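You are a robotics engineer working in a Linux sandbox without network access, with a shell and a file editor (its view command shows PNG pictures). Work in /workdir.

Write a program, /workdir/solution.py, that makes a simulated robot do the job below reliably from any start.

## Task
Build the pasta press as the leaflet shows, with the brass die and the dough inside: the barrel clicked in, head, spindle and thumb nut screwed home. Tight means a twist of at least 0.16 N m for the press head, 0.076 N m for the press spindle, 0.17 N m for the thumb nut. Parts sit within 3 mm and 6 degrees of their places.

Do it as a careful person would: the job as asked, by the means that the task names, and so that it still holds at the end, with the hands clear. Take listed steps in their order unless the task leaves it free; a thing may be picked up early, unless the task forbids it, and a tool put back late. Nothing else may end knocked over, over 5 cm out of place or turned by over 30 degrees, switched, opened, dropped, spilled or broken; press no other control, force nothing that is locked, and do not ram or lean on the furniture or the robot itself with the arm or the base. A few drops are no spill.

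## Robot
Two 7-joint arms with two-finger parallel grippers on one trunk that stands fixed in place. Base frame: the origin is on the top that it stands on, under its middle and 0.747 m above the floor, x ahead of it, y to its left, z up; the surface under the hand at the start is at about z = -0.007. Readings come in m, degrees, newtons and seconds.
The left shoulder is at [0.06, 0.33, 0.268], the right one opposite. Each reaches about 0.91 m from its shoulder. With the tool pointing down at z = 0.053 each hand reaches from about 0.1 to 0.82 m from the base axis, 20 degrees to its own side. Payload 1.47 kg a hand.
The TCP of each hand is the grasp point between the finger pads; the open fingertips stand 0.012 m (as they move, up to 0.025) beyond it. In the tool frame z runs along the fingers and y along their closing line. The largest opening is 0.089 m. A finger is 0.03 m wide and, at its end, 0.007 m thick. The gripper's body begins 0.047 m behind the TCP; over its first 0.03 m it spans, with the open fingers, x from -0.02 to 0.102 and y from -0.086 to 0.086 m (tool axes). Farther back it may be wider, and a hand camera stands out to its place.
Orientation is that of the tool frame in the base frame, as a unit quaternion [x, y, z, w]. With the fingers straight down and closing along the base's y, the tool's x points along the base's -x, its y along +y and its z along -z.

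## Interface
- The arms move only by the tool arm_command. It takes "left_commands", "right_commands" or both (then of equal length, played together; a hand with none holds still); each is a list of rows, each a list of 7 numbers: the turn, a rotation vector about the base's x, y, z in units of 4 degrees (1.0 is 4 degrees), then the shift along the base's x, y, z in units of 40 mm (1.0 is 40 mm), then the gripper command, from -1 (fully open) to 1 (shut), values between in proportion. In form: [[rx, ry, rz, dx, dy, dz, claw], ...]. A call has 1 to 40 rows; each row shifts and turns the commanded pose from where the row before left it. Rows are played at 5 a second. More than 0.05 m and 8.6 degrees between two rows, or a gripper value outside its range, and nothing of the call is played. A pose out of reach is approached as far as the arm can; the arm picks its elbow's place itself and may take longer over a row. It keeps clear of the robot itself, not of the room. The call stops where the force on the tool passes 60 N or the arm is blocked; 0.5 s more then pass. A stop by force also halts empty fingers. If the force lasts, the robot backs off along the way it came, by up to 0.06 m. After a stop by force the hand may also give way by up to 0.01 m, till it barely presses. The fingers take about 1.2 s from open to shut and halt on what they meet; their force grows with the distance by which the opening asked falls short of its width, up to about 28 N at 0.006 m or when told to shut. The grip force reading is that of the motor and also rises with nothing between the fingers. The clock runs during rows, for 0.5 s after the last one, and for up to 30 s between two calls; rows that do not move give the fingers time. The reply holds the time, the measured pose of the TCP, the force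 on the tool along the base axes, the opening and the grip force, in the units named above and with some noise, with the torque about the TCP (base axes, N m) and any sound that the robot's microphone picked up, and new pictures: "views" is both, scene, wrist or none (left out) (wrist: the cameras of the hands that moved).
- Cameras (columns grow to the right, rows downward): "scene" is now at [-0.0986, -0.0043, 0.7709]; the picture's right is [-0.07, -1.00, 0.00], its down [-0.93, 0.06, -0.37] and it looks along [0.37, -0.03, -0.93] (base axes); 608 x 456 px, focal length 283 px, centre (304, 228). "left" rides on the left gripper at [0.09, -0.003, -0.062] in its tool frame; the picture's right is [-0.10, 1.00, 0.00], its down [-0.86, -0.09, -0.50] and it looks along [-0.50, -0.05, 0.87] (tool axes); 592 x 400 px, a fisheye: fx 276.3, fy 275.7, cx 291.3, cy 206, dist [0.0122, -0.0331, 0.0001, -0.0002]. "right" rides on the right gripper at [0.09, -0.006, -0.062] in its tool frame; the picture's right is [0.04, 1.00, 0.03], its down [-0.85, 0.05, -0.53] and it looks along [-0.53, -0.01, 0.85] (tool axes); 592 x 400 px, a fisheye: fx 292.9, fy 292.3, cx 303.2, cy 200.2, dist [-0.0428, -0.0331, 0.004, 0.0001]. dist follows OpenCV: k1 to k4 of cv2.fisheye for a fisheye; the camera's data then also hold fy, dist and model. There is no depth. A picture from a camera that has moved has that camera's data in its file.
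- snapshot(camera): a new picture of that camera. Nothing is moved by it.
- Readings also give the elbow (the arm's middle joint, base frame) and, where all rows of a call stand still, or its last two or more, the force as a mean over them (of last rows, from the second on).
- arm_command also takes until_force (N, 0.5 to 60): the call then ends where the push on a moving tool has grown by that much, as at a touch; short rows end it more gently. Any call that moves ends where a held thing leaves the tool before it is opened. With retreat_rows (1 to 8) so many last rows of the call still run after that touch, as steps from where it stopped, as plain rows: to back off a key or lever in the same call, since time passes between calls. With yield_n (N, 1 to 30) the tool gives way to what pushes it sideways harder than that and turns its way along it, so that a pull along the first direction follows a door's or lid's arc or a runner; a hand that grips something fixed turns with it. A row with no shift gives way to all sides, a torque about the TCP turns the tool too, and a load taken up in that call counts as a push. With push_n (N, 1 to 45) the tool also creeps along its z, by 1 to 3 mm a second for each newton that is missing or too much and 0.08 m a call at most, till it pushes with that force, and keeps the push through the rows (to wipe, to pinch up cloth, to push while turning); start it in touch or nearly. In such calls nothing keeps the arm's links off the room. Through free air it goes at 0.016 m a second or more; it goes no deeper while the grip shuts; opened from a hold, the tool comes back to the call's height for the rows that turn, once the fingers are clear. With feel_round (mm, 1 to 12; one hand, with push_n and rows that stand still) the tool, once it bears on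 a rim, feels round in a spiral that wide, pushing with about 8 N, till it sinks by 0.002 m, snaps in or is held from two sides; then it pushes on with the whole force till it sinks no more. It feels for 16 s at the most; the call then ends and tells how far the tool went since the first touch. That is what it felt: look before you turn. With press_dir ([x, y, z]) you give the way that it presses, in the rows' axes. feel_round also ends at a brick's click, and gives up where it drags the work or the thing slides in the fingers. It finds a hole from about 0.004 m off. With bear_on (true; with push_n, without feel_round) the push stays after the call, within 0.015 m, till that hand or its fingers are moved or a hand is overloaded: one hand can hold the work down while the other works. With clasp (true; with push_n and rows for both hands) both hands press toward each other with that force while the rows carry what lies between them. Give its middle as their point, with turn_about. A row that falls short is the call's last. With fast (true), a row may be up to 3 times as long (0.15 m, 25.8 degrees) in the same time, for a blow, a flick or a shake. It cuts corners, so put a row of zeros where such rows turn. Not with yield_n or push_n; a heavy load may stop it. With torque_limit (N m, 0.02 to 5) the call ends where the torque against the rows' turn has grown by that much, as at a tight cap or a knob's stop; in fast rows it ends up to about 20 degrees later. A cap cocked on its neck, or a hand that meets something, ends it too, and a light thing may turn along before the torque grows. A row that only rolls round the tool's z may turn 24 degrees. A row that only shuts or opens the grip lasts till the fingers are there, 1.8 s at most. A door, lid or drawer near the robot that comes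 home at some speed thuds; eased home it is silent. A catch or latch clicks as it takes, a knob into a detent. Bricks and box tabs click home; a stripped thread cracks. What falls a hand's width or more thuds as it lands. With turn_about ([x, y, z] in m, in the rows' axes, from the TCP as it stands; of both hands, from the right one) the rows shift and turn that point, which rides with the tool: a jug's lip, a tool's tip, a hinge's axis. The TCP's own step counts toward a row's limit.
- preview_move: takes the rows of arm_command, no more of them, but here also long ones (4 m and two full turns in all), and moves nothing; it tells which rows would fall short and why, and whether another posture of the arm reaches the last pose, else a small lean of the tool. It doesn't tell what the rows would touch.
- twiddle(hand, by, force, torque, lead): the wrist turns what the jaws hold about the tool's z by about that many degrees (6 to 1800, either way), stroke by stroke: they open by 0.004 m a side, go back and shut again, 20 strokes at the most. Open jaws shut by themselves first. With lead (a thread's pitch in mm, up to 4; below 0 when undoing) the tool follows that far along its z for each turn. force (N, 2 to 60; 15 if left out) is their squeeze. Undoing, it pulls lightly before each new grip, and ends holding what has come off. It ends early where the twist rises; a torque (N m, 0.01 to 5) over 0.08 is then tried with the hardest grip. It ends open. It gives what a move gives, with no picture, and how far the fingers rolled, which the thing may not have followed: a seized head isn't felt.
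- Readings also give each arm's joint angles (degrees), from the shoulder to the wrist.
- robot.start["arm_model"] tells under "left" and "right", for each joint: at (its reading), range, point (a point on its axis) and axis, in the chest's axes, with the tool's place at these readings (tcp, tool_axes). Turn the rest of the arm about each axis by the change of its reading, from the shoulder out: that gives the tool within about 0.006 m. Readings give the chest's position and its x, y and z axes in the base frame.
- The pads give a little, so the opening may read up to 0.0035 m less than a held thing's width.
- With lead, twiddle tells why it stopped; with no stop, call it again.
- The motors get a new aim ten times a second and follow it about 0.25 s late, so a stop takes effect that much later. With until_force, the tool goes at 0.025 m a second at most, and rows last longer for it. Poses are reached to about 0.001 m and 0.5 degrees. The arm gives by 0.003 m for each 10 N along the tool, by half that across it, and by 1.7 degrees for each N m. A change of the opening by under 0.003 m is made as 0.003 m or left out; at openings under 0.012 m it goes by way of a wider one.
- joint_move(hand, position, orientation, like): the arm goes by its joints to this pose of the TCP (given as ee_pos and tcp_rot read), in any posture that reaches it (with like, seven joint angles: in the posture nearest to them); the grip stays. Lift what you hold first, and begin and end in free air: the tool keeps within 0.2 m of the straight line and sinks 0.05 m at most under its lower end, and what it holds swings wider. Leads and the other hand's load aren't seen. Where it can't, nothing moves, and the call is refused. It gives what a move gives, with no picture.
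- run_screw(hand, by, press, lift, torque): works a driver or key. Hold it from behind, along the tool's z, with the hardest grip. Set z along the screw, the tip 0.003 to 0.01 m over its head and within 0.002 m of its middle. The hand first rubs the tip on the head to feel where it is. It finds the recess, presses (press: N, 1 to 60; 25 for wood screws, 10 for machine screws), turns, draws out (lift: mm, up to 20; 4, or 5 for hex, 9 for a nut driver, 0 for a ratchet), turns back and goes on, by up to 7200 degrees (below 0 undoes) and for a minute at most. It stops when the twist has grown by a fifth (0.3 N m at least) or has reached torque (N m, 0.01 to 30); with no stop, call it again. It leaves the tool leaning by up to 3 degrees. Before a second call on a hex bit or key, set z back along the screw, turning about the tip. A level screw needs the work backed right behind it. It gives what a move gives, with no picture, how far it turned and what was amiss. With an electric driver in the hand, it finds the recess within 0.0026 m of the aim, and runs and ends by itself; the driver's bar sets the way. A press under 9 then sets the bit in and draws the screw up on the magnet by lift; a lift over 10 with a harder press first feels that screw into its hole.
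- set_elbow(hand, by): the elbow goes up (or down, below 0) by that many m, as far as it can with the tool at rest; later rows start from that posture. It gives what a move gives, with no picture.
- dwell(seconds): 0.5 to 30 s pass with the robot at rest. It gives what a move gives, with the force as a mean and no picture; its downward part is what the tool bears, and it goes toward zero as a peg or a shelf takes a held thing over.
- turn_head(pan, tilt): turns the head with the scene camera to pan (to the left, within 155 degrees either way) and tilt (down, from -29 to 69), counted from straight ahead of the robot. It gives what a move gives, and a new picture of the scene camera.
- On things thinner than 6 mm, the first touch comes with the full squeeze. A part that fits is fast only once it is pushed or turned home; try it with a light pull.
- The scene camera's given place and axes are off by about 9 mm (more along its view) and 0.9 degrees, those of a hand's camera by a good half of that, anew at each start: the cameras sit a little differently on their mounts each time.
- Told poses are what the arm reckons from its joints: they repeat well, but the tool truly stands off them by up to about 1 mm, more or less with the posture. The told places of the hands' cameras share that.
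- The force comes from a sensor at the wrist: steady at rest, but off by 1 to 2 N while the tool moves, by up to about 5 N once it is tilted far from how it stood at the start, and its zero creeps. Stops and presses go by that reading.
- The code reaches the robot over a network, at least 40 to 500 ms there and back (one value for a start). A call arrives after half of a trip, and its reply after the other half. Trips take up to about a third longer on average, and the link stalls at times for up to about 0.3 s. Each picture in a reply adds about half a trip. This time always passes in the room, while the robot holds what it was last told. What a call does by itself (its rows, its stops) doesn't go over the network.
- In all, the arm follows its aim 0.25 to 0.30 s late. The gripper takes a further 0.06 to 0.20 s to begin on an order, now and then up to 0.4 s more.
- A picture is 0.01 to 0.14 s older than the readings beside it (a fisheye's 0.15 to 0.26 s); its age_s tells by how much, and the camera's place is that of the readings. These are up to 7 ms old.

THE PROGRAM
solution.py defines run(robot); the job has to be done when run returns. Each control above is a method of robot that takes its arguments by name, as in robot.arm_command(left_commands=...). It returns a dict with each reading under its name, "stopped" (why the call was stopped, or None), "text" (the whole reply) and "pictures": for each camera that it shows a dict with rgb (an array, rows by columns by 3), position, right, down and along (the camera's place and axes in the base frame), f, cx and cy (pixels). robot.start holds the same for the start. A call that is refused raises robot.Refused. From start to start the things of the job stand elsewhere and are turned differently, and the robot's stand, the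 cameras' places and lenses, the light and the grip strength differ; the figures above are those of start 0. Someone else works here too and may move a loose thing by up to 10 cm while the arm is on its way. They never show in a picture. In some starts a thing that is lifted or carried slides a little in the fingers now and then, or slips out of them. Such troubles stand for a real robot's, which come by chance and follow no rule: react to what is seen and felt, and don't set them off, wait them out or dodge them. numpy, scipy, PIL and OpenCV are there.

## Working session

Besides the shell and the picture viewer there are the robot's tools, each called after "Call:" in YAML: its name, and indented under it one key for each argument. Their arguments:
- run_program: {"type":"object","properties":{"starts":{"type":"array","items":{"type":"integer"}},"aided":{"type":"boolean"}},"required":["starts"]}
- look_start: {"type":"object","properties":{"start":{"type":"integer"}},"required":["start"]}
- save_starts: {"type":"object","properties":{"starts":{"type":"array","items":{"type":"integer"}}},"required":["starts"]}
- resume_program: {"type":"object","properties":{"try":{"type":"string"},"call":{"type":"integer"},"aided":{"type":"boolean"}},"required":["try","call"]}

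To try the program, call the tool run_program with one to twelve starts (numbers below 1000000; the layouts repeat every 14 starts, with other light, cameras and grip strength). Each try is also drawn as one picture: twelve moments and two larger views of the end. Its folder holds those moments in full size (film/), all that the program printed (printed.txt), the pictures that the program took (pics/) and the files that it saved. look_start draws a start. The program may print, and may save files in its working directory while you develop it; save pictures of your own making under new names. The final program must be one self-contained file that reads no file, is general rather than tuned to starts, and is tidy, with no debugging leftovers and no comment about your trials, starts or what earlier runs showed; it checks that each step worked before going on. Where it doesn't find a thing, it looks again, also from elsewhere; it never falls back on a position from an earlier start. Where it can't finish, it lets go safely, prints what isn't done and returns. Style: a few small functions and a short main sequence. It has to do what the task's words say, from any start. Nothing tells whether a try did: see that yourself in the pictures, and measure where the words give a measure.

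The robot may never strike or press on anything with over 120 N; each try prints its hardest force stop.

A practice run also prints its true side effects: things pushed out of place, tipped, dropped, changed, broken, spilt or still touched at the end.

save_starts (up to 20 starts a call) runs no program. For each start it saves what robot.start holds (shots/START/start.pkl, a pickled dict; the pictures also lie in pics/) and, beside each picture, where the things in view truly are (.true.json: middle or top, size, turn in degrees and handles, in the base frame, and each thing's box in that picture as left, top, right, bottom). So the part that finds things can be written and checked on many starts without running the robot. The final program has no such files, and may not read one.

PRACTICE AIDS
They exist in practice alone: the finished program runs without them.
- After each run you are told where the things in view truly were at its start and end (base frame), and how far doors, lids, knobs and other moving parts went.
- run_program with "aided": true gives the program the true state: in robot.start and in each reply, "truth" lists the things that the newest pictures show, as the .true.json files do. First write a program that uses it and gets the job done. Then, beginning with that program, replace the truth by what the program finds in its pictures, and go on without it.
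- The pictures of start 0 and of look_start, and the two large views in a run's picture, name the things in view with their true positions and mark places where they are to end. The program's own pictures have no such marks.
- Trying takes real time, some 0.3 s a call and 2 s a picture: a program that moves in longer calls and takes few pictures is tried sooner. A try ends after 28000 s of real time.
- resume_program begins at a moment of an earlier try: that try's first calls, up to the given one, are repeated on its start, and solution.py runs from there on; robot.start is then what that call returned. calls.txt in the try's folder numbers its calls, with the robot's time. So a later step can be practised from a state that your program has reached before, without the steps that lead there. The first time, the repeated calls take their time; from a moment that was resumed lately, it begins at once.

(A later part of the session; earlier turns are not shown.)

```bash
cd /workdir && wc -l src/*.py dev/*.py && cat src/10_geometry.py src/20_models.py
```

```text
  162 src/10_geometry.py
   50 src/20_models.py
  111 src/30_vision.py
   49 src/40_search.py
  190 src/50_arm.py
  230 src/60_bench.py
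  204 src/70_steps.py
   32 dev/ba.py
   32 dev/e1.py
   20 dev/e10.py
   52 dev/e11.py
   29 dev/e12.py
   26 dev/e13.py
   28 dev/e2.py
   25 dev/e3.py
   31 dev/e4.py
   37 dev/e5.py
   32 dev/e6.py
   29 dev/e7.py
   24 dev/e8.py
   27 dev/e9.py
   74 dev/env.py
   39 dev/geo.py
   44 dev/hook.py
  129 dev/lib0.py
   20 dev/lib1.py
   36 dev/m1.py
    9 dev/m2.py
   12 dev/rep.py
   26 dev/s1.py
   33 dev/tail.py
   26 dev/x1.py
 1868 total
"""Builds the pasta press: barrel, brass die, dough, piston, head, spindle, crank, thumb nut.

Lengths are in millimetres and angles in degrees; a pose is a 4 x 4 matrix in the base frame.
"""
from contextlib import suppress
from dataclasses import dataclass
from functools import partial
from heapq import heappop, heappush
from itertools import chain, combinations, product

import cv2
import numpy as np
from numpy.linalg import inv, norm
from scipy.spatial.transform import Rotation


class Trouble(Exception):
    """A step did not go as intended."""


# ---------------------------------------------------------------- geometry

def frame(shift=(0, 0, 0), turn=(0, 0, 0)):
    """The pose with this origin and this rotation vector."""
    pose = np.eye(4)
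    pose[:3, :3] = cv2.Rodrigues(np.radians(np.array(turn, float)))[0]
    pose[:3, 3] = shift
    return pose


def stance(place=(0, 0, 0), heading=0, lean=0):
    """The pose whose x points to a heading and whose z leans that way."""
    return frame(place, (0, 0, heading)) @ frame(turn=(0, lean, 0))


def raised(pose, by):
    return frame((0, 0, by)) @ pose


def carry(pose, points):
    return np.asarray(points) @ pose[:3, :3].T + pose[:3, 3]


def turn_of(pose):
    return np.degrees(cv2.Rodrigues(pose[:3, :3])[0].ravel())


def bearing(vector):
    return np.degrees(np.arctan2(vector[1], vector[0]))


def lean_of(pose):
    """By how much a pose's z leans toward x."""
    return bearing(pose[2::-2, 2])


def alike(pose, other, shift, turn):
    between = inv(pose) @ other
    return norm(between[:3, 3]) < shift and norm(turn_of(between)) < turn


def wrapped(angle, period=360):
    return (angle + period / 2) % period - period / 2


def lattice(reach, step):
    marks = np.arange(step / 2 - reach, reach, step)
    return np.array(list(product(marks, marks, [0])))


def slopes_of(function, numbers):
    here = function(numbers)
    return 1000 * np.transpose([function(numbers + nudge) - here for nudge in np.eye(len(numbers)) / 1000])


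def line(start, end):
    """Points along an edge, and the edge's direction at each."""
    along = np.subtract(end, start, dtype=float)
    count = int(np.clip(norm(along) / 3, 3, 12))
    points = start + np.outer((np.arange(count) + 1) / (count + 1), along)
    return np.c_[points, np.tile(along / norm(along), (count, 1))]


@dataclass
class Tube:
    """An upright cylinder, hollow if it has a bore."""
    radius: float
    foot: float
    top: float
    bore: float = 0
    x: float = 0
    y: float = 0
    fillet: float = 0

    def distance(self, p):
        r = np.hypot(p[..., 0] - self.x, p[..., 1] - self.y)
        ends = np.maximum(p[..., 2] - self.top, self.foot - p[..., 2])
        solid = corner(r - self.radius + self.fillet, ends + self.fillet) - self.fillet
        return np.maximum(solid, self.bore - r) if self.bore else solid

    def edges(self, eye):
        toward = complex(eye[0] - self.x, eye[1] - self.y)
        for r, (z, up) in product(filter(None, (self.radius, self.bore)), ((self.foot, -1), (self.top, 1))):
            out = np.exp(1j * np.linspace(0, 2 * np.pi, 12 + int(r), endpoint=False))
            grazed = abs(eye[2] - z) + 1j * abs((toward / out).real - r)
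            cut = (1 + 1j - grazed / abs(grazed)) * self.fillet * (r == self.radius)
            rim = complex(self.x, self.y) + out * (r - cut.real)
            yield np.stack([rim.real, rim.imag, z - up * cut.imag, -out.imag, out.real, 0 * out.real], 1)
        for side in (-1, 1) * bool(abs(toward) > self.radius):
            a = np.angle(toward) + side * np.arccos(self.radius / abs(toward))
            x, y = self.x + self.radius * np.cos(a), self.y + self.radius * np.sin(a)
            yield line((x, y, self.foot), (x, y, self.top))


@dataclass
class Box:
    """A block that lies along x, evenly about y = 0."""
    back: float
    front: float
    half: float
    foot: float
    top: float

    def distance(self, p):
        side = corner(np.maximum(p[..., 0] - self.front, self.back - p[..., 0]),
                      abs(p[..., 1]) - self.half)
        return corner(side, np.maximum(p[..., 2] - self.top, self.foot - p[..., 2]))

    def edges(self, eye):
        ends = list(product((self.back, self.front), (-self.half, self.half), (self.foot, self.top)))
        for i, bit in product(range(8), (1, 2, 4)):
            if not i & bit:
                yield line(ends[i], ends[i | bit])


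def corner(a, b):
    """Joins the signed distances to two faces that meet at a right angle."""
    return np.hypot(np.maximum(a, 0), np.maximum(b, 0)) + np.minimum(np.maximum(a, b), 0)


def distance(shape, points):
    return np.min([solid.distance(points) for solid in shape], axis=0)


def edges_of(shape, eye=(0, 0, 1000)):
    return np.vstack([edge for solid in shape for edge in solid.edges(eye)])


def points_of(shape, pose):
    return carry(pose, edges_of(shape)[:, :3])


def outline(shape, eye, cover=()):
    """The edge points of a shape that can be seen from the eye, with their directions."""
    edges = edges_of(shape, eye)
    rays = eye - edges[:, :3]
    rays /= norm(rays, axis=1, keepdims=True)
    steps = edges[:, None, :3] + rays[:, None] * np.geomspace(1, 130, 36)[:, None]
    seen = edges[distance([*shape, *cover], steps).min(1) > -0.05]
    return seen[:, :3], seen[:, 3:]


# ---------------------------------------------------------------- the press

@dataclass(eq=False)
class Kind:
    """A thing at its nominal size, as it stands upright on the bench."""
    name: str
    shape: list
    base: tuple = ()          # what it stands in
    red: tuple = (-1, 1)      # the range of red against green on its top
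    yellow: tuple = (-1, 1)   # the range of green against blue there
    mottle: tuple = (0, 9)    # the range of the unevenness of the brightness there
    period: int = 0           # the turn after which it looks the same; 0 if it is round
    width: float = 0          # between the fingers
    holds: tuple = ()         # x and z of the places for the fingertips, the best first
    heights: tuple = ()       # its height in the press at first touch, when entered, and at home


RING = Tube(33.7, 100.1, 124.8, 22.85)
COLUMN = Tube(13, 10, 120, 0, 58)
BOLTS = [Tube(4.9, 14.9, 15.1, 0, 20 + x, y) for x, y in product((-51.85, 51.85), repeat=2)]
CASTING = [Box(-44, 84, 64, 0, 10), COLUMN, Box(30, 50, 9, 102, 120)]
SQUARE = Box(-4.5, 4.5, 4.5, 79, 89.8)
HUB = [Box(-85.9, -64.1, 10.8, 0, 10.5), Box(-80.2, -69.8, 5.2, 10.5, 10.6)]
RIM = 167     # the height of the barrel's mouth
THROW = 75    # from the crank's hub to its knob

STAND = Kind('stand', [RING, *BOLTS, *CASTING], red=(0.3, 1), period=360)
BARREL = Kind('barrel', [Tube(21.3, 0, 85, 18.5), Box(21, 30.5, 4.5, 35, 46), Box(-30.5, -21, 4.5, 35, 46)],
              period=180, width=43, holds=[(0, 59)], heights=(125, 83, 82))
DIE = Kind('brass die', [Tube(17.6, 0, 16, fillet=1)], yellow=(0.22, 1),
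           width=36, holds=[(0, 8.5)], heights=(RIM, 162, 86))
SPARE = Kind('steel die', DIE.shape, yellow=(-1, 0.06), mottle=(0.05, 9))
DOUGH = Kind('dough', [Tube(17, 0, 33.7, fillet=4)], yellow=(0.13, 0.35), mottle=(0, 0.04),
             width=34, holds=[(0, 16)], heights=(RIM, 157, 102))
PISTON = Kind('piston', [Tube(18, 0, 19.7, fillet=1)], yellow=(-1, 0.06), mottle=(0, 0.02),
              width=36, holds=[(0, 11)], heights=(RIM, 161, 138))
HEAD = Kind('head', [Tube(26.5, 0, 21, 7.4), Tube(13, 21, 28, 7.4)],
            width=52, holds=[(0, 3), (0, 13)], heights=(RIM, 160, 153))
SPINDLE = Kind('spindle', [Tube(12.8, 64.6, 79, fillet=1), Tube(6.8, 6, 65, fillet=2), SQUARE, Tube(2.5, 89, 104)],
               base=[Box(-30, 30, 30, 0, 32)], period=90, width=26, holds=[(0, 56)], heights=(183, 174, 151))
CRANK = Kind('crank', [Tube(12, 9.4, 43.8, fillet=5), Tube(8.5, 4, 12), Box(-64, 5, 8.2, 0, 4.5), *HUB],
             period=360, width=21, holds=[(-THROW, 3), (-63, 3), (-45, 2), (0, 22)], heights=(255, 231, 231.5))
NUT = Kind('thumb nut', [Tube(12.6, 0, 15, 3)], width=25, holds=[(0, 4)], heights=(255, 249, 243))
PARTS = [BARREL, DIE, DOUGH, PISTON, HEAD, SPINDLE, CRANK, NUT]


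def top_of(kind):
    return max(solid.top for solid in kind.shape)
```

```bash
cd /workdir && cat src/30_vision.py src/40_search.py
```

```text
# ---------------------------------------------------------------- seeing

class View:
    """A picture, its lens, and the edges in it."""

    def __init__(self, picture, mount=np.eye(4)):
        self.lens = picture
        told = np.eye(4)
        told[:3, :3] = np.transpose([picture[axis] for axis in ('right', 'down', 'along')])
        self.pose = frame(1000 * np.array(picture['position']), turn_of(told)) @ mount
        self.rgb = cv2.GaussianBlur(np.float32(picture['rgb']), None, 0.9)
        dy, dx = np.gradient(self.rgb, axis=(0, 1))
        energy = (dx * dx + dy * dy).sum(2)
        self.grain = np.sqrt(np.percentile(energy[self.rgb.max(2) > 25], 40)) + 0.3
        doubled = np.dstack([(dx * dx - dy * dy).sum(2), 2 * (dx * dy).sum(2)])
        self.grains = doubled / np.float32(energy + (2.5 * self.grain) ** 2)[..., None]

    def project(self, points):
        """Pixels (column + row * 1j) of points in the camera's own frame."""
        lens, side = self.lens, points[..., 0] + 1j * points[..., 1]
        angle = np.arctan2(abs(side), points[..., 2]).clip(0, 1.4)
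        if 'dist' in lens:
            radius = angle * np.polyval([*lens['dist'][::-1], 1], angle ** 2)
        else:
            radius = np.tan(angle)
        side = side * radius / (abs(side) + 1e-9)
        return (lens['f'] * side.real + lens['cx'] - 0.5
                + 1j * (lens.get('fy', lens['f']) * side.imag + lens['cy'] - 0.5))

    def trace(self, local, shape, cover=()):
        """Visible edge points of a shape at a pose in the camera's frame, their pixels and normals."""
        points, along = outline(shape, inv(local)[:3, 3], cover)
        pixels = self.project(carry(local, points))
        normals = 1j * (self.project(carry(local, points + along)) - pixels)
        return points, pixels, normals / (abs(normals) + 1e-9)


def sample(image, pixels):
    pixels = np.atleast_2d(pixels)
    return cv2.remap(image, np.float32(pixels.real), np.float32(pixels.imag), cv2.INTER_LINEAR)


def sized(scale):
    return np.diag([scale, scale, scale, 1])


def agreement(view, pixels, normals):
    """For each row of pixels: how well the picture's edges there lie across the normals."""
    grains = sample(view.grains, pixels).view(np.complex64)[..., 0]
    return (grains @ normals ** -2).real / len(normals)


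def nearest_edges(view, pixels, normals, reach):
    """Where the picture has an edge near each pixel of an outline, and how far to trust it."""
    if reach > 4:
        shifts = lattice(reach, 1.5) @ (1, 1j, 0)
        pixels = pixels + shifts[agreement(view, pixels + shifts[:, None], normals).argmax()]
        reach = 3 + reach // 5
    steps = np.arange(-reach - 1, reach + 1.1, 0.5)
    colours = sample(view.rgb, pixels[:, None] + normals[:, None] * steps)
    slope = norm(colours[:, 2:] - colours[:, :-2], axis=2)
    before, here, after, steps = slope[:, :-2], slope[:, 1:-1], slope[:, 2:], steps[2:-2]
    merit = ((here >= before) & (here > after)) * here ** 2 / (here ** 2 + (5 * view.grain) ** 2)
    best = np.arange(len(pixels)), (merit * np.exp(-(steps / reach) ** 2)).argmax(1)
    bend = np.minimum(before[best] - 2 * here[best] + after[best], -1e-6)
    offset = steps[best[1]] + (0.25 * (before[best] - after[best]) / bend).clip(-0.5, 0.5)
    return pixels + normals * offset, merit[best]


def fit(shape, pose, views, slack, reach=4, cover=()):
    """Draws a shape's outline onto the edges in the views.

    slack tells how far each number may change: the shape's shift and its turn about its origin,
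    then perhaps its size and the shift and the turn of the camera on its mount.
    Gives the pose, the camera's correction and the share of the outline that lies on edges.
    """
    slack = np.r_[slack, np.zeros(13 - len(slack))]
    free = np.flatnonzero(slack)

    def unpack(numbers):
        x = np.zeros(13)
        x[free] = numbers * slack[free]
        moved = frame(pose[:3, 3] + x[:3], x[3:6]) @ frame(-pose[:3, 3]) @ pose
        return moved @ sized(1 + x[6]), frame(x[7:10], x[10:])

    def misses(numbers):
        placed, mount = unpack(numbers)
        return np.concatenate([
            ((view.project(carry(inv(view.pose @ mount) @ placed, points)) - found) / normals).real
            for view, points, normals, found, _ in matches])

    numbers = np.zeros(len(free))
    for span in np.geomspace(reach, 1, 8):
        placed, mount = unpack(numbers)
        matches = []
        for view in views:
            local = inv(view.pose @ mount) @ placed
            points, pixels, normals = view.trace(local, shape, cover)
            width = max(2, round(span * view.lens['f'] / norm(local[:3, 3])))
            matches.append((view, points, normals, *nearest_edges(view, pixels, normals, width)))
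        trust = np.concatenate([match[-1] for match in matches])
        miss, slopes = misses(numbers), slopes_of(misses, numbers)
        step = 0 * numbers
        for _ in range(5):
            weights = trust / (1 + (4 * (miss + slopes @ step) / width) ** 2)
            step = -np.linalg.solve(slopes.T * weights @ slopes + np.eye(len(free)),
                                    slopes.T @ (weights * miss) + numbers)
        numbers = numbers + step
    return *unpack(numbers), np.mean(np.sqrt(trust) / (1 + (2 * misses(numbers) / width) ** 4))


def outside(value, limits):
    return abs(value - value.clip(*limits))


def contour(shape, pose, shifts, view):
    """How well a view shows the outline of a shape at each shift from the pose."""
    local = inv(view.pose) @ pose
    points, _, normals = view.trace(local, shape)
    moves = (shifts @ view.pose[:3, :3])[:, None]
    return agreement(view, view.project(np.float32(carry(local, points) + moves)), normals)


def likeness(kind, shape, pose, shifts, views):
    """How well the views show this shape, in the kind's colour, at each shift from the pose."""
    face = shape[0]
    spiral = np.exp(2.4j * np.arange(24)) * np.linspace(face.bore, face.radius, 40)[8:32]
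    spots = np.c_[spiral.real, spiral.imag, np.full(24, face.top)]
    total, weight = np.zeros(len(shifts)), 1000 ** -2
    for view in views:
        local = inv(view.pose) @ pose
        moves = (shifts @ view.pose[:3, :3])[:, None]
        r, g, b = sample(view.rgb, view.project(carry(local, spots) + moves)).T + 10
        near = (r + g + b > 70).mean(0) / norm(local[:3, 3]) ** 2
        if near.any():
            off = (outside((r - g) / (r + g), kind.red) + outside((g - b) / (g + b), kind.yellow)
                   + 3 * outside(g.std(0) / g.mean(0), kind.mottle))
            total += near * contour(shape, pose, shifts, view) * np.exp(-(off / 0.1) ** 2).mean(0)
            weight += near
    return total / weight


def ranked(kind, shape, poses, shifts, views):
    """Each pose at its best shift, with its score; the best come first."""
    scores = [likeness(kind, shape, pose, shifts, views) for pose in poses]
    found = [(score.max(), frame(shifts[score.argmax()]) @ pose) for score, pose in zip(scores, poses)]
    return sorted(found, key=lambda entry: -entry[0])


def search(kind, views, centre, reach):
    """The likeliest poses of a thing round a centre: first by its round core, then by all of it."""
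    core = [solid for solid in kind.shape if isinstance(solid, Tube) and not solid.x]
    tiles = [frame(shift) @ centre for shift in lattice(reach, 60)]
    found = []
    for _, pose in ranked(kind, core, tiles, lattice(30, 3), views)[:4]:
        turns = [pose @ stance(heading=turn) for turn in range(0, kind.period or 1, 6)]
        found += ranked(kind, [*kind.shape, *kind.base], turns, lattice(7, 2), views)[:1]
    return sorted(found, key=lambda entry: -entry[0])
```

```bash
cd /workdir && cat src/50_arm.py
```

```text
# ---------------------------------------------------------------- the arms

TIPS = frame((0, 0, 24.5), (180, 0, 0))   # the hand's frame: at the fingertips, z up, x to the camera
CRUISE = 320                              # the height at which the fingertips clear everything
DOWN = [0, 0, -1]
WIDEST = 88.9
PLAY = 14                                 # by how much the fingers open wider than a part
BACKDROP = 335                            # how far behind the ring an elbow is still off the wall


class Arm:
    """One arm with its gripper and its camera."""

    def __init__(self, robot, side, stand):
        self.robot, self.side, self.reply = robot, side, robot.start
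        self.model = robot.start['arm_model'][side]
        self.chest = 1000 * np.array(robot.start['chest position'])
        self.pivots = self.chest + 1000 * np.array(self.model['point'])
        self.stand = stand
        self.mount = np.eye(4)
        self.opening = WIDEST
        self.held = None    # the pose of a part in the hand

    def reading(self, name):
        return np.array(self.reply[f'{self.side}_{name}'])

    @property
    def pose(self):
        turn = Rotation.from_quat(self.reading('tcp_rot')).as_rotvec(degrees=True)
        return frame(1000 * self.reading('ee_pos'), turn) @ TIPS

    @property
    def width(self):
        return 1000 * self.reading('gripper_width')

    @property
    def empty(self):
        return self.width < 8 or self.reading('finger_force') < 1.5

    @property
    def scale(self):
        return norm(self.stand[:, 0])

    def above(self, pose):
        return self.pose[2, 3] - pose[2, 3]

    def span(self, pose):
        return norm(pose[:2, 3] - self.pivots[0][:2])

    def outward(self, pose):
        return bearing(pose[:3, 3] - self.pivots[0])

    def forward(self, joints):
        """The hand's pose and the two ends of the elbow at these joint angles."""
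        hand = np.eye(4)
        hand[:3] = np.c_[np.transpose(self.model['tool_axes']), self.chest + 1000 * np.array(self.model['tcp'])]
        axes = np.array(self.model['axis'])
        elbow = self.pivots[3] + np.outer((-15, 85) if self.side == 'left' else (15, -85), axes[3])
        for i in reversed(range(7)):
            swing = frame(turn=axes[i] * (joints[i] - self.model['at'][i]))
            swing[:3, 3] = self.pivots[i] - carry(swing, self.pivots[i])
            hand, elbow = swing @ hand, carry(swing, elbow) if i < 3 else elbow
        return hand @ TIPS, elbow

    def solve(self, goal):
        """Joint angles that give a pose with the elbow up and off the wall, or None."""
        def misses(joints):
            hand, elbow = self.forward(joints)
            behind = (elbow - self.stand[:3, 3]) @ self.stand[:3, 0] / self.scale
            return np.r_[hand[:3, 3] - goal[:3, 3], 3 * turn_of(inv(goal) @ hand),
                         0.1 * np.maximum(behind - BACKDROP, 0), 0.02 * joints[2]]

        sign, out = (-1 if self.side == 'left' else 1), self.outward(goal)
        joints = np.array([sign * out, -10, 0, 120, 0, 70, sign * wrapped(out - bearing(goal[:, 0]))])
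        for damping in np.geomspace(0.001, 0.5, 18):
            slopes = slopes_of(misses, joints)
            step = -np.linalg.solve(slopes.T @ slopes + damping * np.eye(7), slopes.T @ misses(joints))
            joints += step * 20 / max(20, abs(step).max())
        low, high = (np.array(self.model['range']) + (2, -2)).T
        if norm(misses(joints)[:-1]) < 1 and all(low < joints) and all(joints < high):
            return joints

    def effort(self, goal):
        """How far the elbow has to swivel on the way down to a pose; infinite if that is out of reach."""
        swivel = 0
        for pose in np.linspace(goal, cruising(goal), 3):
            joints = self.solve(pose)
            if joints is None:
                return np.inf
            swivel = max(swivel, abs(joints[2]))
        return swivel

    def call(self, control, **how):
        self.reply = getattr(self.robot, control)(**how)
        if 'left the tool' in self.reply['text']:
            self.held = None
            raise Trouble('it slipped out of the fingers')

    def rows(self, goal, pace):
        start, end = self.pose @ inv(TIPS), goal @ inv(TIPS)
        turn, shift = turn_of(end @ inv(start)), end[:3, 3] - start[:3, 3]
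        count = min(int(max(norm(shift) / pace, norm(turn) / 8)) + 1, 38)
        return [np.r_[turn / 4, shift / 40] / count] * count + [np.zeros(6)] * 2

    def commands(self, rows):
        claw = np.clip(1 - 2 * self.opening / WIDEST, -1, 1)
        return {f'{self.side}_commands': [np.r_[row, claw].tolist() for row in rows]}

    def move(self, goal, pace=30):
        """Goes straight to a pose through free air, by so many millimetres a row."""
        for allowed in (1, 6):
            self.call('arm_command', **self.commands(self.rows(goal, pace)))
            if norm(self.pose[:3, 3] - goal[:3, 3]) < allowed:
                return
            if self.reply['stopped']:
                break
        raise Trouble(f'the {self.side} arm fell short')

    def feel(self, goal, pace, force):
        """Goes toward a pose till it meets a force. Gives how far above the pose it ends."""
        self.call('arm_command', **self.commands(self.rows(goal, pace)), until_force=force)
        return self.above(goal)

    def lower(self, goal):
        """Steps to right above a pose, and goes down to it with care."""
        self.move(raised(goal, min(self.above(goal), max(50, 130 - goal[2, 3]))))
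        if self.feel(goal, 5, 4) > 3:
            raise Trouble('the hand met something on its way down')

    def can_move(self, goal):
        return self.robot.preview_move(**self.commands(self.rows(goal, 60)))['text'].startswith('every row')

    def rest(self, **how):
        self.call('arm_command', **self.commands([np.zeros(6)] * 3), **how)

    def press(self, force):
        """Bears down with a force. Tells whether something snapped in."""
        self.rest(push_n=min(force, 45), press_dir=DOWN)
        if force > 45 and 'snap' not in self.reply['text']:
            self.feel(raised(self.pose, -8), 0.5, force - 45)
        return 'snap' in self.reply['text']

    def grip(self, opening):
        self.opening = opening
        self.rest()

    def take(self, kind):
        """Shuts the fingers on a part, softly on the dough."""
        width = kind.width * self.scale
        self.grip(width - 7.2 if kind is DOUGH else 0)
        if self.empty or abs(self.width - width) > 7:
            raise Trouble('the fingers did not take it')

    def let_go(self):
        self.held = None
        self.grip(self.width + PLAY)
        self.move(raised(self.pose, 45), 15)

    def look(self):
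        self.rest(views='wrist')
        return View(self.reply['pictures'][self.side], self.mount)

    def rise(self):
        if self.pose[2, 3] < CRUISE - 10:
            self.move(cruising(self.pose))

    def swing(self, goal, joints):
        tool = goal @ inv(TIPS)
        self.call('joint_move', hand=self.side, position=(tool[:3, 3] / 1000).tolist(), like=joints.tolist(),
                  orientation=Rotation.from_matrix(tool[:3, :3]).as_quat().tolist())

    def travel(self, goal):
        """Rises and swings to above a pose, not rolling the wrist beside the mast. Tells if it got there."""
        self.rise()
        goal = cruising(goal)
        start, end = self.reading('joint angles'), self.solve(goal)
        here, there = norm(self.pose[:2, 3]), norm(goal[:2, 3])
        if end is not None:
            via = np.r_[start[:6], end[6]] if here > there else np.r_[end[:6], start[6]]
            with suppress(self.robot.Refused):
                if min(here, there) < 175:
                    self.swing(self.forward(via)[0], via)
                self.swing(goal, end)
        return alike(self.pose, goal, 10, 4)


def cruising(pose):
    return raised(pose, CRUISE - pose[2, 3])
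```

```bash
cd /workdir && cat src/60_bench.py
```

```text
# ---------------------------------------------------------------- the bench

MAST = [Tube(58, -10, 40), Box(-80, 55, 28, 40, 108), Box(-110, 18, 20, 108, 800)]
ARM_FOOT = [Tube(63, -10, 10), Tube(48, 10, 330)]
LEAFLET = [Box(0, 200, 900, 0, 300)]
OVERHANGS = [(112, 0, 86), (-57, 0, 104)]   # the corners of a leaning hand that come nearest to the bench
SURE = 0.3                                  # the likeness from which a thing counts as seen


def hand_points(opening):
    """Points on the skin of a hand."""
    half = opening / 2
    shape = [Box(-15, 15, half + 8, 0, 12), Box(-15, 15, half + 15, 12, 50), Box(-18, 18, half + 48, 55, 110),
             Box(-22, 22, 53, 72, 140), Tube(38, 102, 170), Tube(46, 170, 300),
             Box(-57, 78, 22, 104, 144), Box(78, 112, 20, 86, 124)]
    points = np.mgrid[-60:120:7, -98:99:7, 0:300:7].reshape(3, -1).T
    return points[abs(distance(shape, points) + 1) < 3.6]


def find_stand(robot):
    """The rough pose of the stand; the head looks round if the first pictures don't show it."""
    views = [View(picture) for picture in robot.start['pictures'].values()]
    for pan in (None, 0, 50, -50):
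        if pan is not None:
            views.append(View(robot.turn_head(pan=pan, tilt=60)['pictures']['scene']))
        rough = search(STAND, views, frame((450, 0, -5)), 750)[0][1]
        score, pose = max((search(STAND, [view], rough, 90)[0] for view in views), key=lambda entry: entry[0])
        if score > 0.13:
            return pose
    raise Trouble('the stand was not found')


def grips(kind, part, floor):
    """Poses of the hand that take a part as it stands or lies, each with how much it is disliked."""
    facing = bearing(part[:, 0 if abs(part[2, 2]) > 0.5 else 2])
    for (rank, (x, z)), turn, lean in product(enumerate(kind.holds), range(0, 360, 10), range(-56, 33, 8)):
        goal = stance(carry(part, (x, 0, z)), facing + turn, lean)
        held = inv(goal) @ part
        if abs(held[1, 2]) < 0.1 and (abs(held[1, 0]) < 0.1 and abs(held[1, 1]) > 0.5 or not x):
            slant = lean_of(held)
            goal = goal @ frame((np.clip(slant / 4, -11, 11), 0, np.clip(12 - abs(slant) / 4, -12, 0)))
            yield 2 * rank + abs(lean) / 4, raised(goal, max(0, floor + 2 + 15 * abs(goal[2, 0]) - goal[2, 3]))


def fit_to_enter(kind, held):
    """Whether a part that is held so can go into the press: from above, and the crank near its hub."""
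    return abs(lean_of(held)) < 48 and (kind is not CRANK or inv(held)[0, 3] < -30)


class Bench:
    """The arms that reach the stand, and where the things are, in the stand's own frame."""

    def __init__(self, robot):
        stand = find_stand(robot)
        near, far = sorted((Arm(robot, side, stand) for side in ('left', 'right')), key=lambda arm: arm.span(stand))
        self.arms, self.arm = [near, far] if far.span(stand) < 550 else [near], far
        self.places, self.bases, self.built, self.barred, self.yellow = {}, {}, {}, [], 0
        for arm in self.arms:
            self.survey = self.calibrate(arm)
        self.spot(self.survey)
        self.clearings = [(a + b) / 2 for a, b in combinations(self.places.values(), 2)] + [*self.places.values()]

    def use(self, arm):
        if arm is not self.arm:
            self.arm.travel(stance(self.arm.pivots[0] + (280, 0, 0)))
            self.arm = arm

    def strain(self, arm, goal, skin, kind):
        """How awkward it is for a hand to be at a pose for a part; infinite if it would touch something else."""
        spot = inv(arm.stand) @ goal
        things = {STAND: np.eye(4)} | self.places | (self.built if norm(spot[:2, 3]) > 45 else {})
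        shapes = [(arm.stand @ place, other.shape) for other, place in things.items() if other is not kind]
        shapes += [(arm.stand @ place, other.base) for other, place in self.bases.items()]
        shapes += [(frame((*each.pivots[0][:2], 0)), ARM_FOOT) for each in self.arms]
        shapes += [(stance(heading=arm.reply['head pan, tilt'][0]), MAST),
                   (arm.stand @ stance((max(spot[0, 3] + 50, 120), 0, 0), lean=30), LEAFLET)]
        gap = min(distance(shape, carry(inv(pose) @ goal, skin)).min() for pose, shape in shapes)
        if gap < 2 or carry(spot, OVERHANGS)[:, 2].min() < 4:
            return np.inf
        return 60 / gap + (wrapped(bearing(goal[:, 0]) - arm.outward(goal)) / 110) ** 2 + arm.span(goal) / 50

    def easiest(self, options, skin, kind):
        """The arms and poses of those options (dislike, arm, pose) that are clear and in reach, the easiest first."""
        queue = sorted((dislike + self.strain(arm, goal, skin, kind), False, i)
                       for i, (dislike, arm, goal) in enumerate(options))
        while queue and queue[0][0] < np.inf:
            cost, reckoned, i = heappop(queue)
            _, arm, goal = options[i]
            if reckoned:
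                yield arm, goal
            else:
                heappush(queue, (cost + arm.effort(goal) / 10, True, i))

    def approach(self, options, failed=()):
        """Takes the first of these arms and poses that works, and brings that hand above it."""
        failed = list(failed)
        for arm, goal in options:
            if not any(arm is other and alike(goal, pose, 20, 15) for other, pose in failed):
                self.use(arm)
                if arm.travel(goal) and arm.can_move(goal):
                    return arm, goal
                failed.append((arm, goal))
            if len(failed) > 40:
                break
        raise Trouble('no hand gets there')

    def hover(self, x, z, turns=(0, -40, 40, -80, 80)):
        """Brings the hand upright above a point of the stand, with its camera turned so far from outward."""
        spot = self.arm.stand @ frame((x, 0, z))
        return self.approach((self.arm, stance(spot[:3, 3], self.arm.outward(spot) + turn)) for turn in turns)

    def probe(self, x, z, reach, force=3):
        """Feels down to below a point with the shut fingers. Gives how far above the point they stop."""
        arm, goal = self.hover(x, z)
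        arm.grip(0)
        arm.move(raised(goal, 40))
        arm.feel(raised(goal, 8), 5, 3)
        return arm.feel(raised(goal, -reach), 1, force) - reach

    def peer(self):
        """Looks into the barrel. Gives by how much the yellow in there has changed since the last look."""
        arm, _ = self.hover(0, RIM)
        view, before = arm.look(), self.yellow
        mouth = carry(inv(view.pose) @ arm.stand, lattice(11, 2) + (0, 0, RIM))
        _, green, blue = np.median(sample(view.rgb, view.project(mouth))[0], axis=0) + 10
        self.yellow = (green - blue) / (green + blue)
        return abs(self.yellow - before)

    def tour(self, arm, stops):
        """Pictures from those of these stops that the arm reaches: x, y, z, heading and lean."""
        views = []
        for x, y, z, heading, lean in stops:
            spot = arm.stand @ frame((x, y, 0))
            goal = stance((*spot[:2, 3], z), arm.outward(spot) + heading, lean)
            with suppress(Trouble):
                self.approach([(arm, goal)] if arm.effort(goal) < np.inf else [])
                arm.move(goal)
                views.append(arm.look())
        return views

    def calibrate(self, arm):
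        """Measures the stand, its size, and how the arm's camera sits. Gives the pictures."""
        def adjust(shape, cover, reach, rise):
            slack = (10, 10, rise, 0, 0, 5, 0.05, 5, 5, 5, 0.5, 0.5, 0.5)
            arm.stand, mount, quality = fit(shape, arm.stand, views, slack, reach, cover)
            arm.mount = arm.mount @ mount
            for view in views:
                view.pose = view.pose @ mount
            return quality

        views = self.tour(arm, [(0, 0, CRUISE, heading, 0) for heading in (-135, -45, 45, 135)])
        arm.stand = search(STAND, views, arm.stand, 90)[0][1]
        adjust(STAND.shape, (), 12, 10)
        attitudes = ((150, 0), (90, -25), (0, 15), (-90, -25), (-150, 0))
        views += self.tour(arm, [(0, 0, 185, *attitude) for attitude in attitudes])
        adjust(STAND.shape, (), 12, 10)
        if adjust([RING, *BOLTS], CASTING, 5, 10) < 0.6:
            raise Trouble('the stand could not be measured')
        arm.stand = raised(arm.stand, self.probe(COLUMN.x, RING.top, 8))
        arm.rise()
        adjust([RING, *BOLTS], CASTING, 5, 0)
        return views

    def spot(self, views):
        """Notes where the loose parts stand. Gives those that the views show."""
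        stand, seen = self.arm.stand, {}
        sightings = [(score, kind, inv(stand) @ pose) for kind in PARTS + [SPARE] if kind not in self.built
                     for score, pose in search(kind, views, stand, 390) if score > SURE]
        for _, kind, place in sorted(sightings, key=lambda entry: (entry[1] is SPARE, -entry[0])):
            if kind not in seen and all(norm(place[:2, 3] - other[:2, 3]) > 28 for other in seen.values()):
                seen[kind] = place
        self.places.update(seen)
        self.bases.update({kind: place for kind, place in seen.items() if kind.base})
        return seen

    def in_base(self, kind, pose):
        return kind in self.bases and norm((inv(self.arm.stand) @ pose - self.bases[kind])[:3, 3]) < 15

    def seek(self, kind):
        """Looks for a part anew, from more and more places. Tells whether it is on the bench."""
        views = []
        self.arm.grip(WIDEST)
        for y in (0, 190, -190):
            views += self.tour(self.arm, [(0, y, CRUISE, heading, 0) for heading in range(-150, 151, 60)])
            if kind in self.spot(views):
                return True
        return False

    def seats(self, arm, kind):
        """The poses that a part may have when it has entered the press."""
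        seat = arm.stand @ frame((0, 0, kind.heights[1]))
        if kind is CRANK:
            return [seat @ stance(heading=bearing(self.built[SPINDLE][:, 0]) + turn) @ frame((THROW, 0, 0))
                    for turn in range(0, 360, 90)]
        return [seat @ stance(heading=turn) for turn in ((-90, 90) if kind is BARREL else range(0, 360, 30))]

    def entries(self, arm, kind, held):
        """The poses of the hand that put a held part in its seat, the easiest first."""
        options = [(0, arm, seat @ inv(held)) for seat in self.seats(arm, kind)]
        return self.easiest(options, hand_points(kind.width * arm.scale + PLAY), kind)

    def grasps(self, kind, place, direct):
        """The arms and poses that take a part, either so that it can go right in or only to shift it."""
        options, skin = [], hand_points(kind.width * self.arm.scale + PLAY)
        for arm in self.arms:
            part = arm.stand @ place
            for dislike, goal in grips(kind, part, arm.stand[2, 3]):
                held = inv(goal) @ part
                room = distance(kind.shape, carry(inv(held), skin[skin[:, 2] > 68])).min()
                if room > 0 and (fit_to_enter(kind, held) or not direct):
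                    options.append((dislike + 100 * ((abs(lean_of(held)) + 42) // 90), arm, goal))
        for arm, goal in self.easiest(options, skin, kind):
            if not direct or any(self.entries(arm, kind, inv(goal) @ arm.stand @ place)):
                yield arm, goal

    def berths(self, arm, kind):
        """The poses of the hand that set a held part down, upright if it can, where it is easy to take again."""
        load, options = points_of(kind.shape, arm.held), []
        for clearing, heading, tilt in product(self.clearings, range(0, 360, 45), (0, 90, -90)):
            goal = stance(heading=heading, lean=tilt - lean_of(arm.held))
            points = carry(goal, load)
            goal[:3, 3] = (arm.stand @ clearing)[:3, 3] - (*points[:, :2].mean(0), points[:, 2].min())
            if goal[2, 2] > 0.5:
                options.append((abs(tilt), arm, goal))
        skin = np.vstack([hand_points(arm.width + PLAY), load])
        for _, goal in self.easiest(options, skin, kind):
            if any(self.grasps(kind, inv(arm.stand) @ goal @ arm.held, True)):
                yield arm, goal
```

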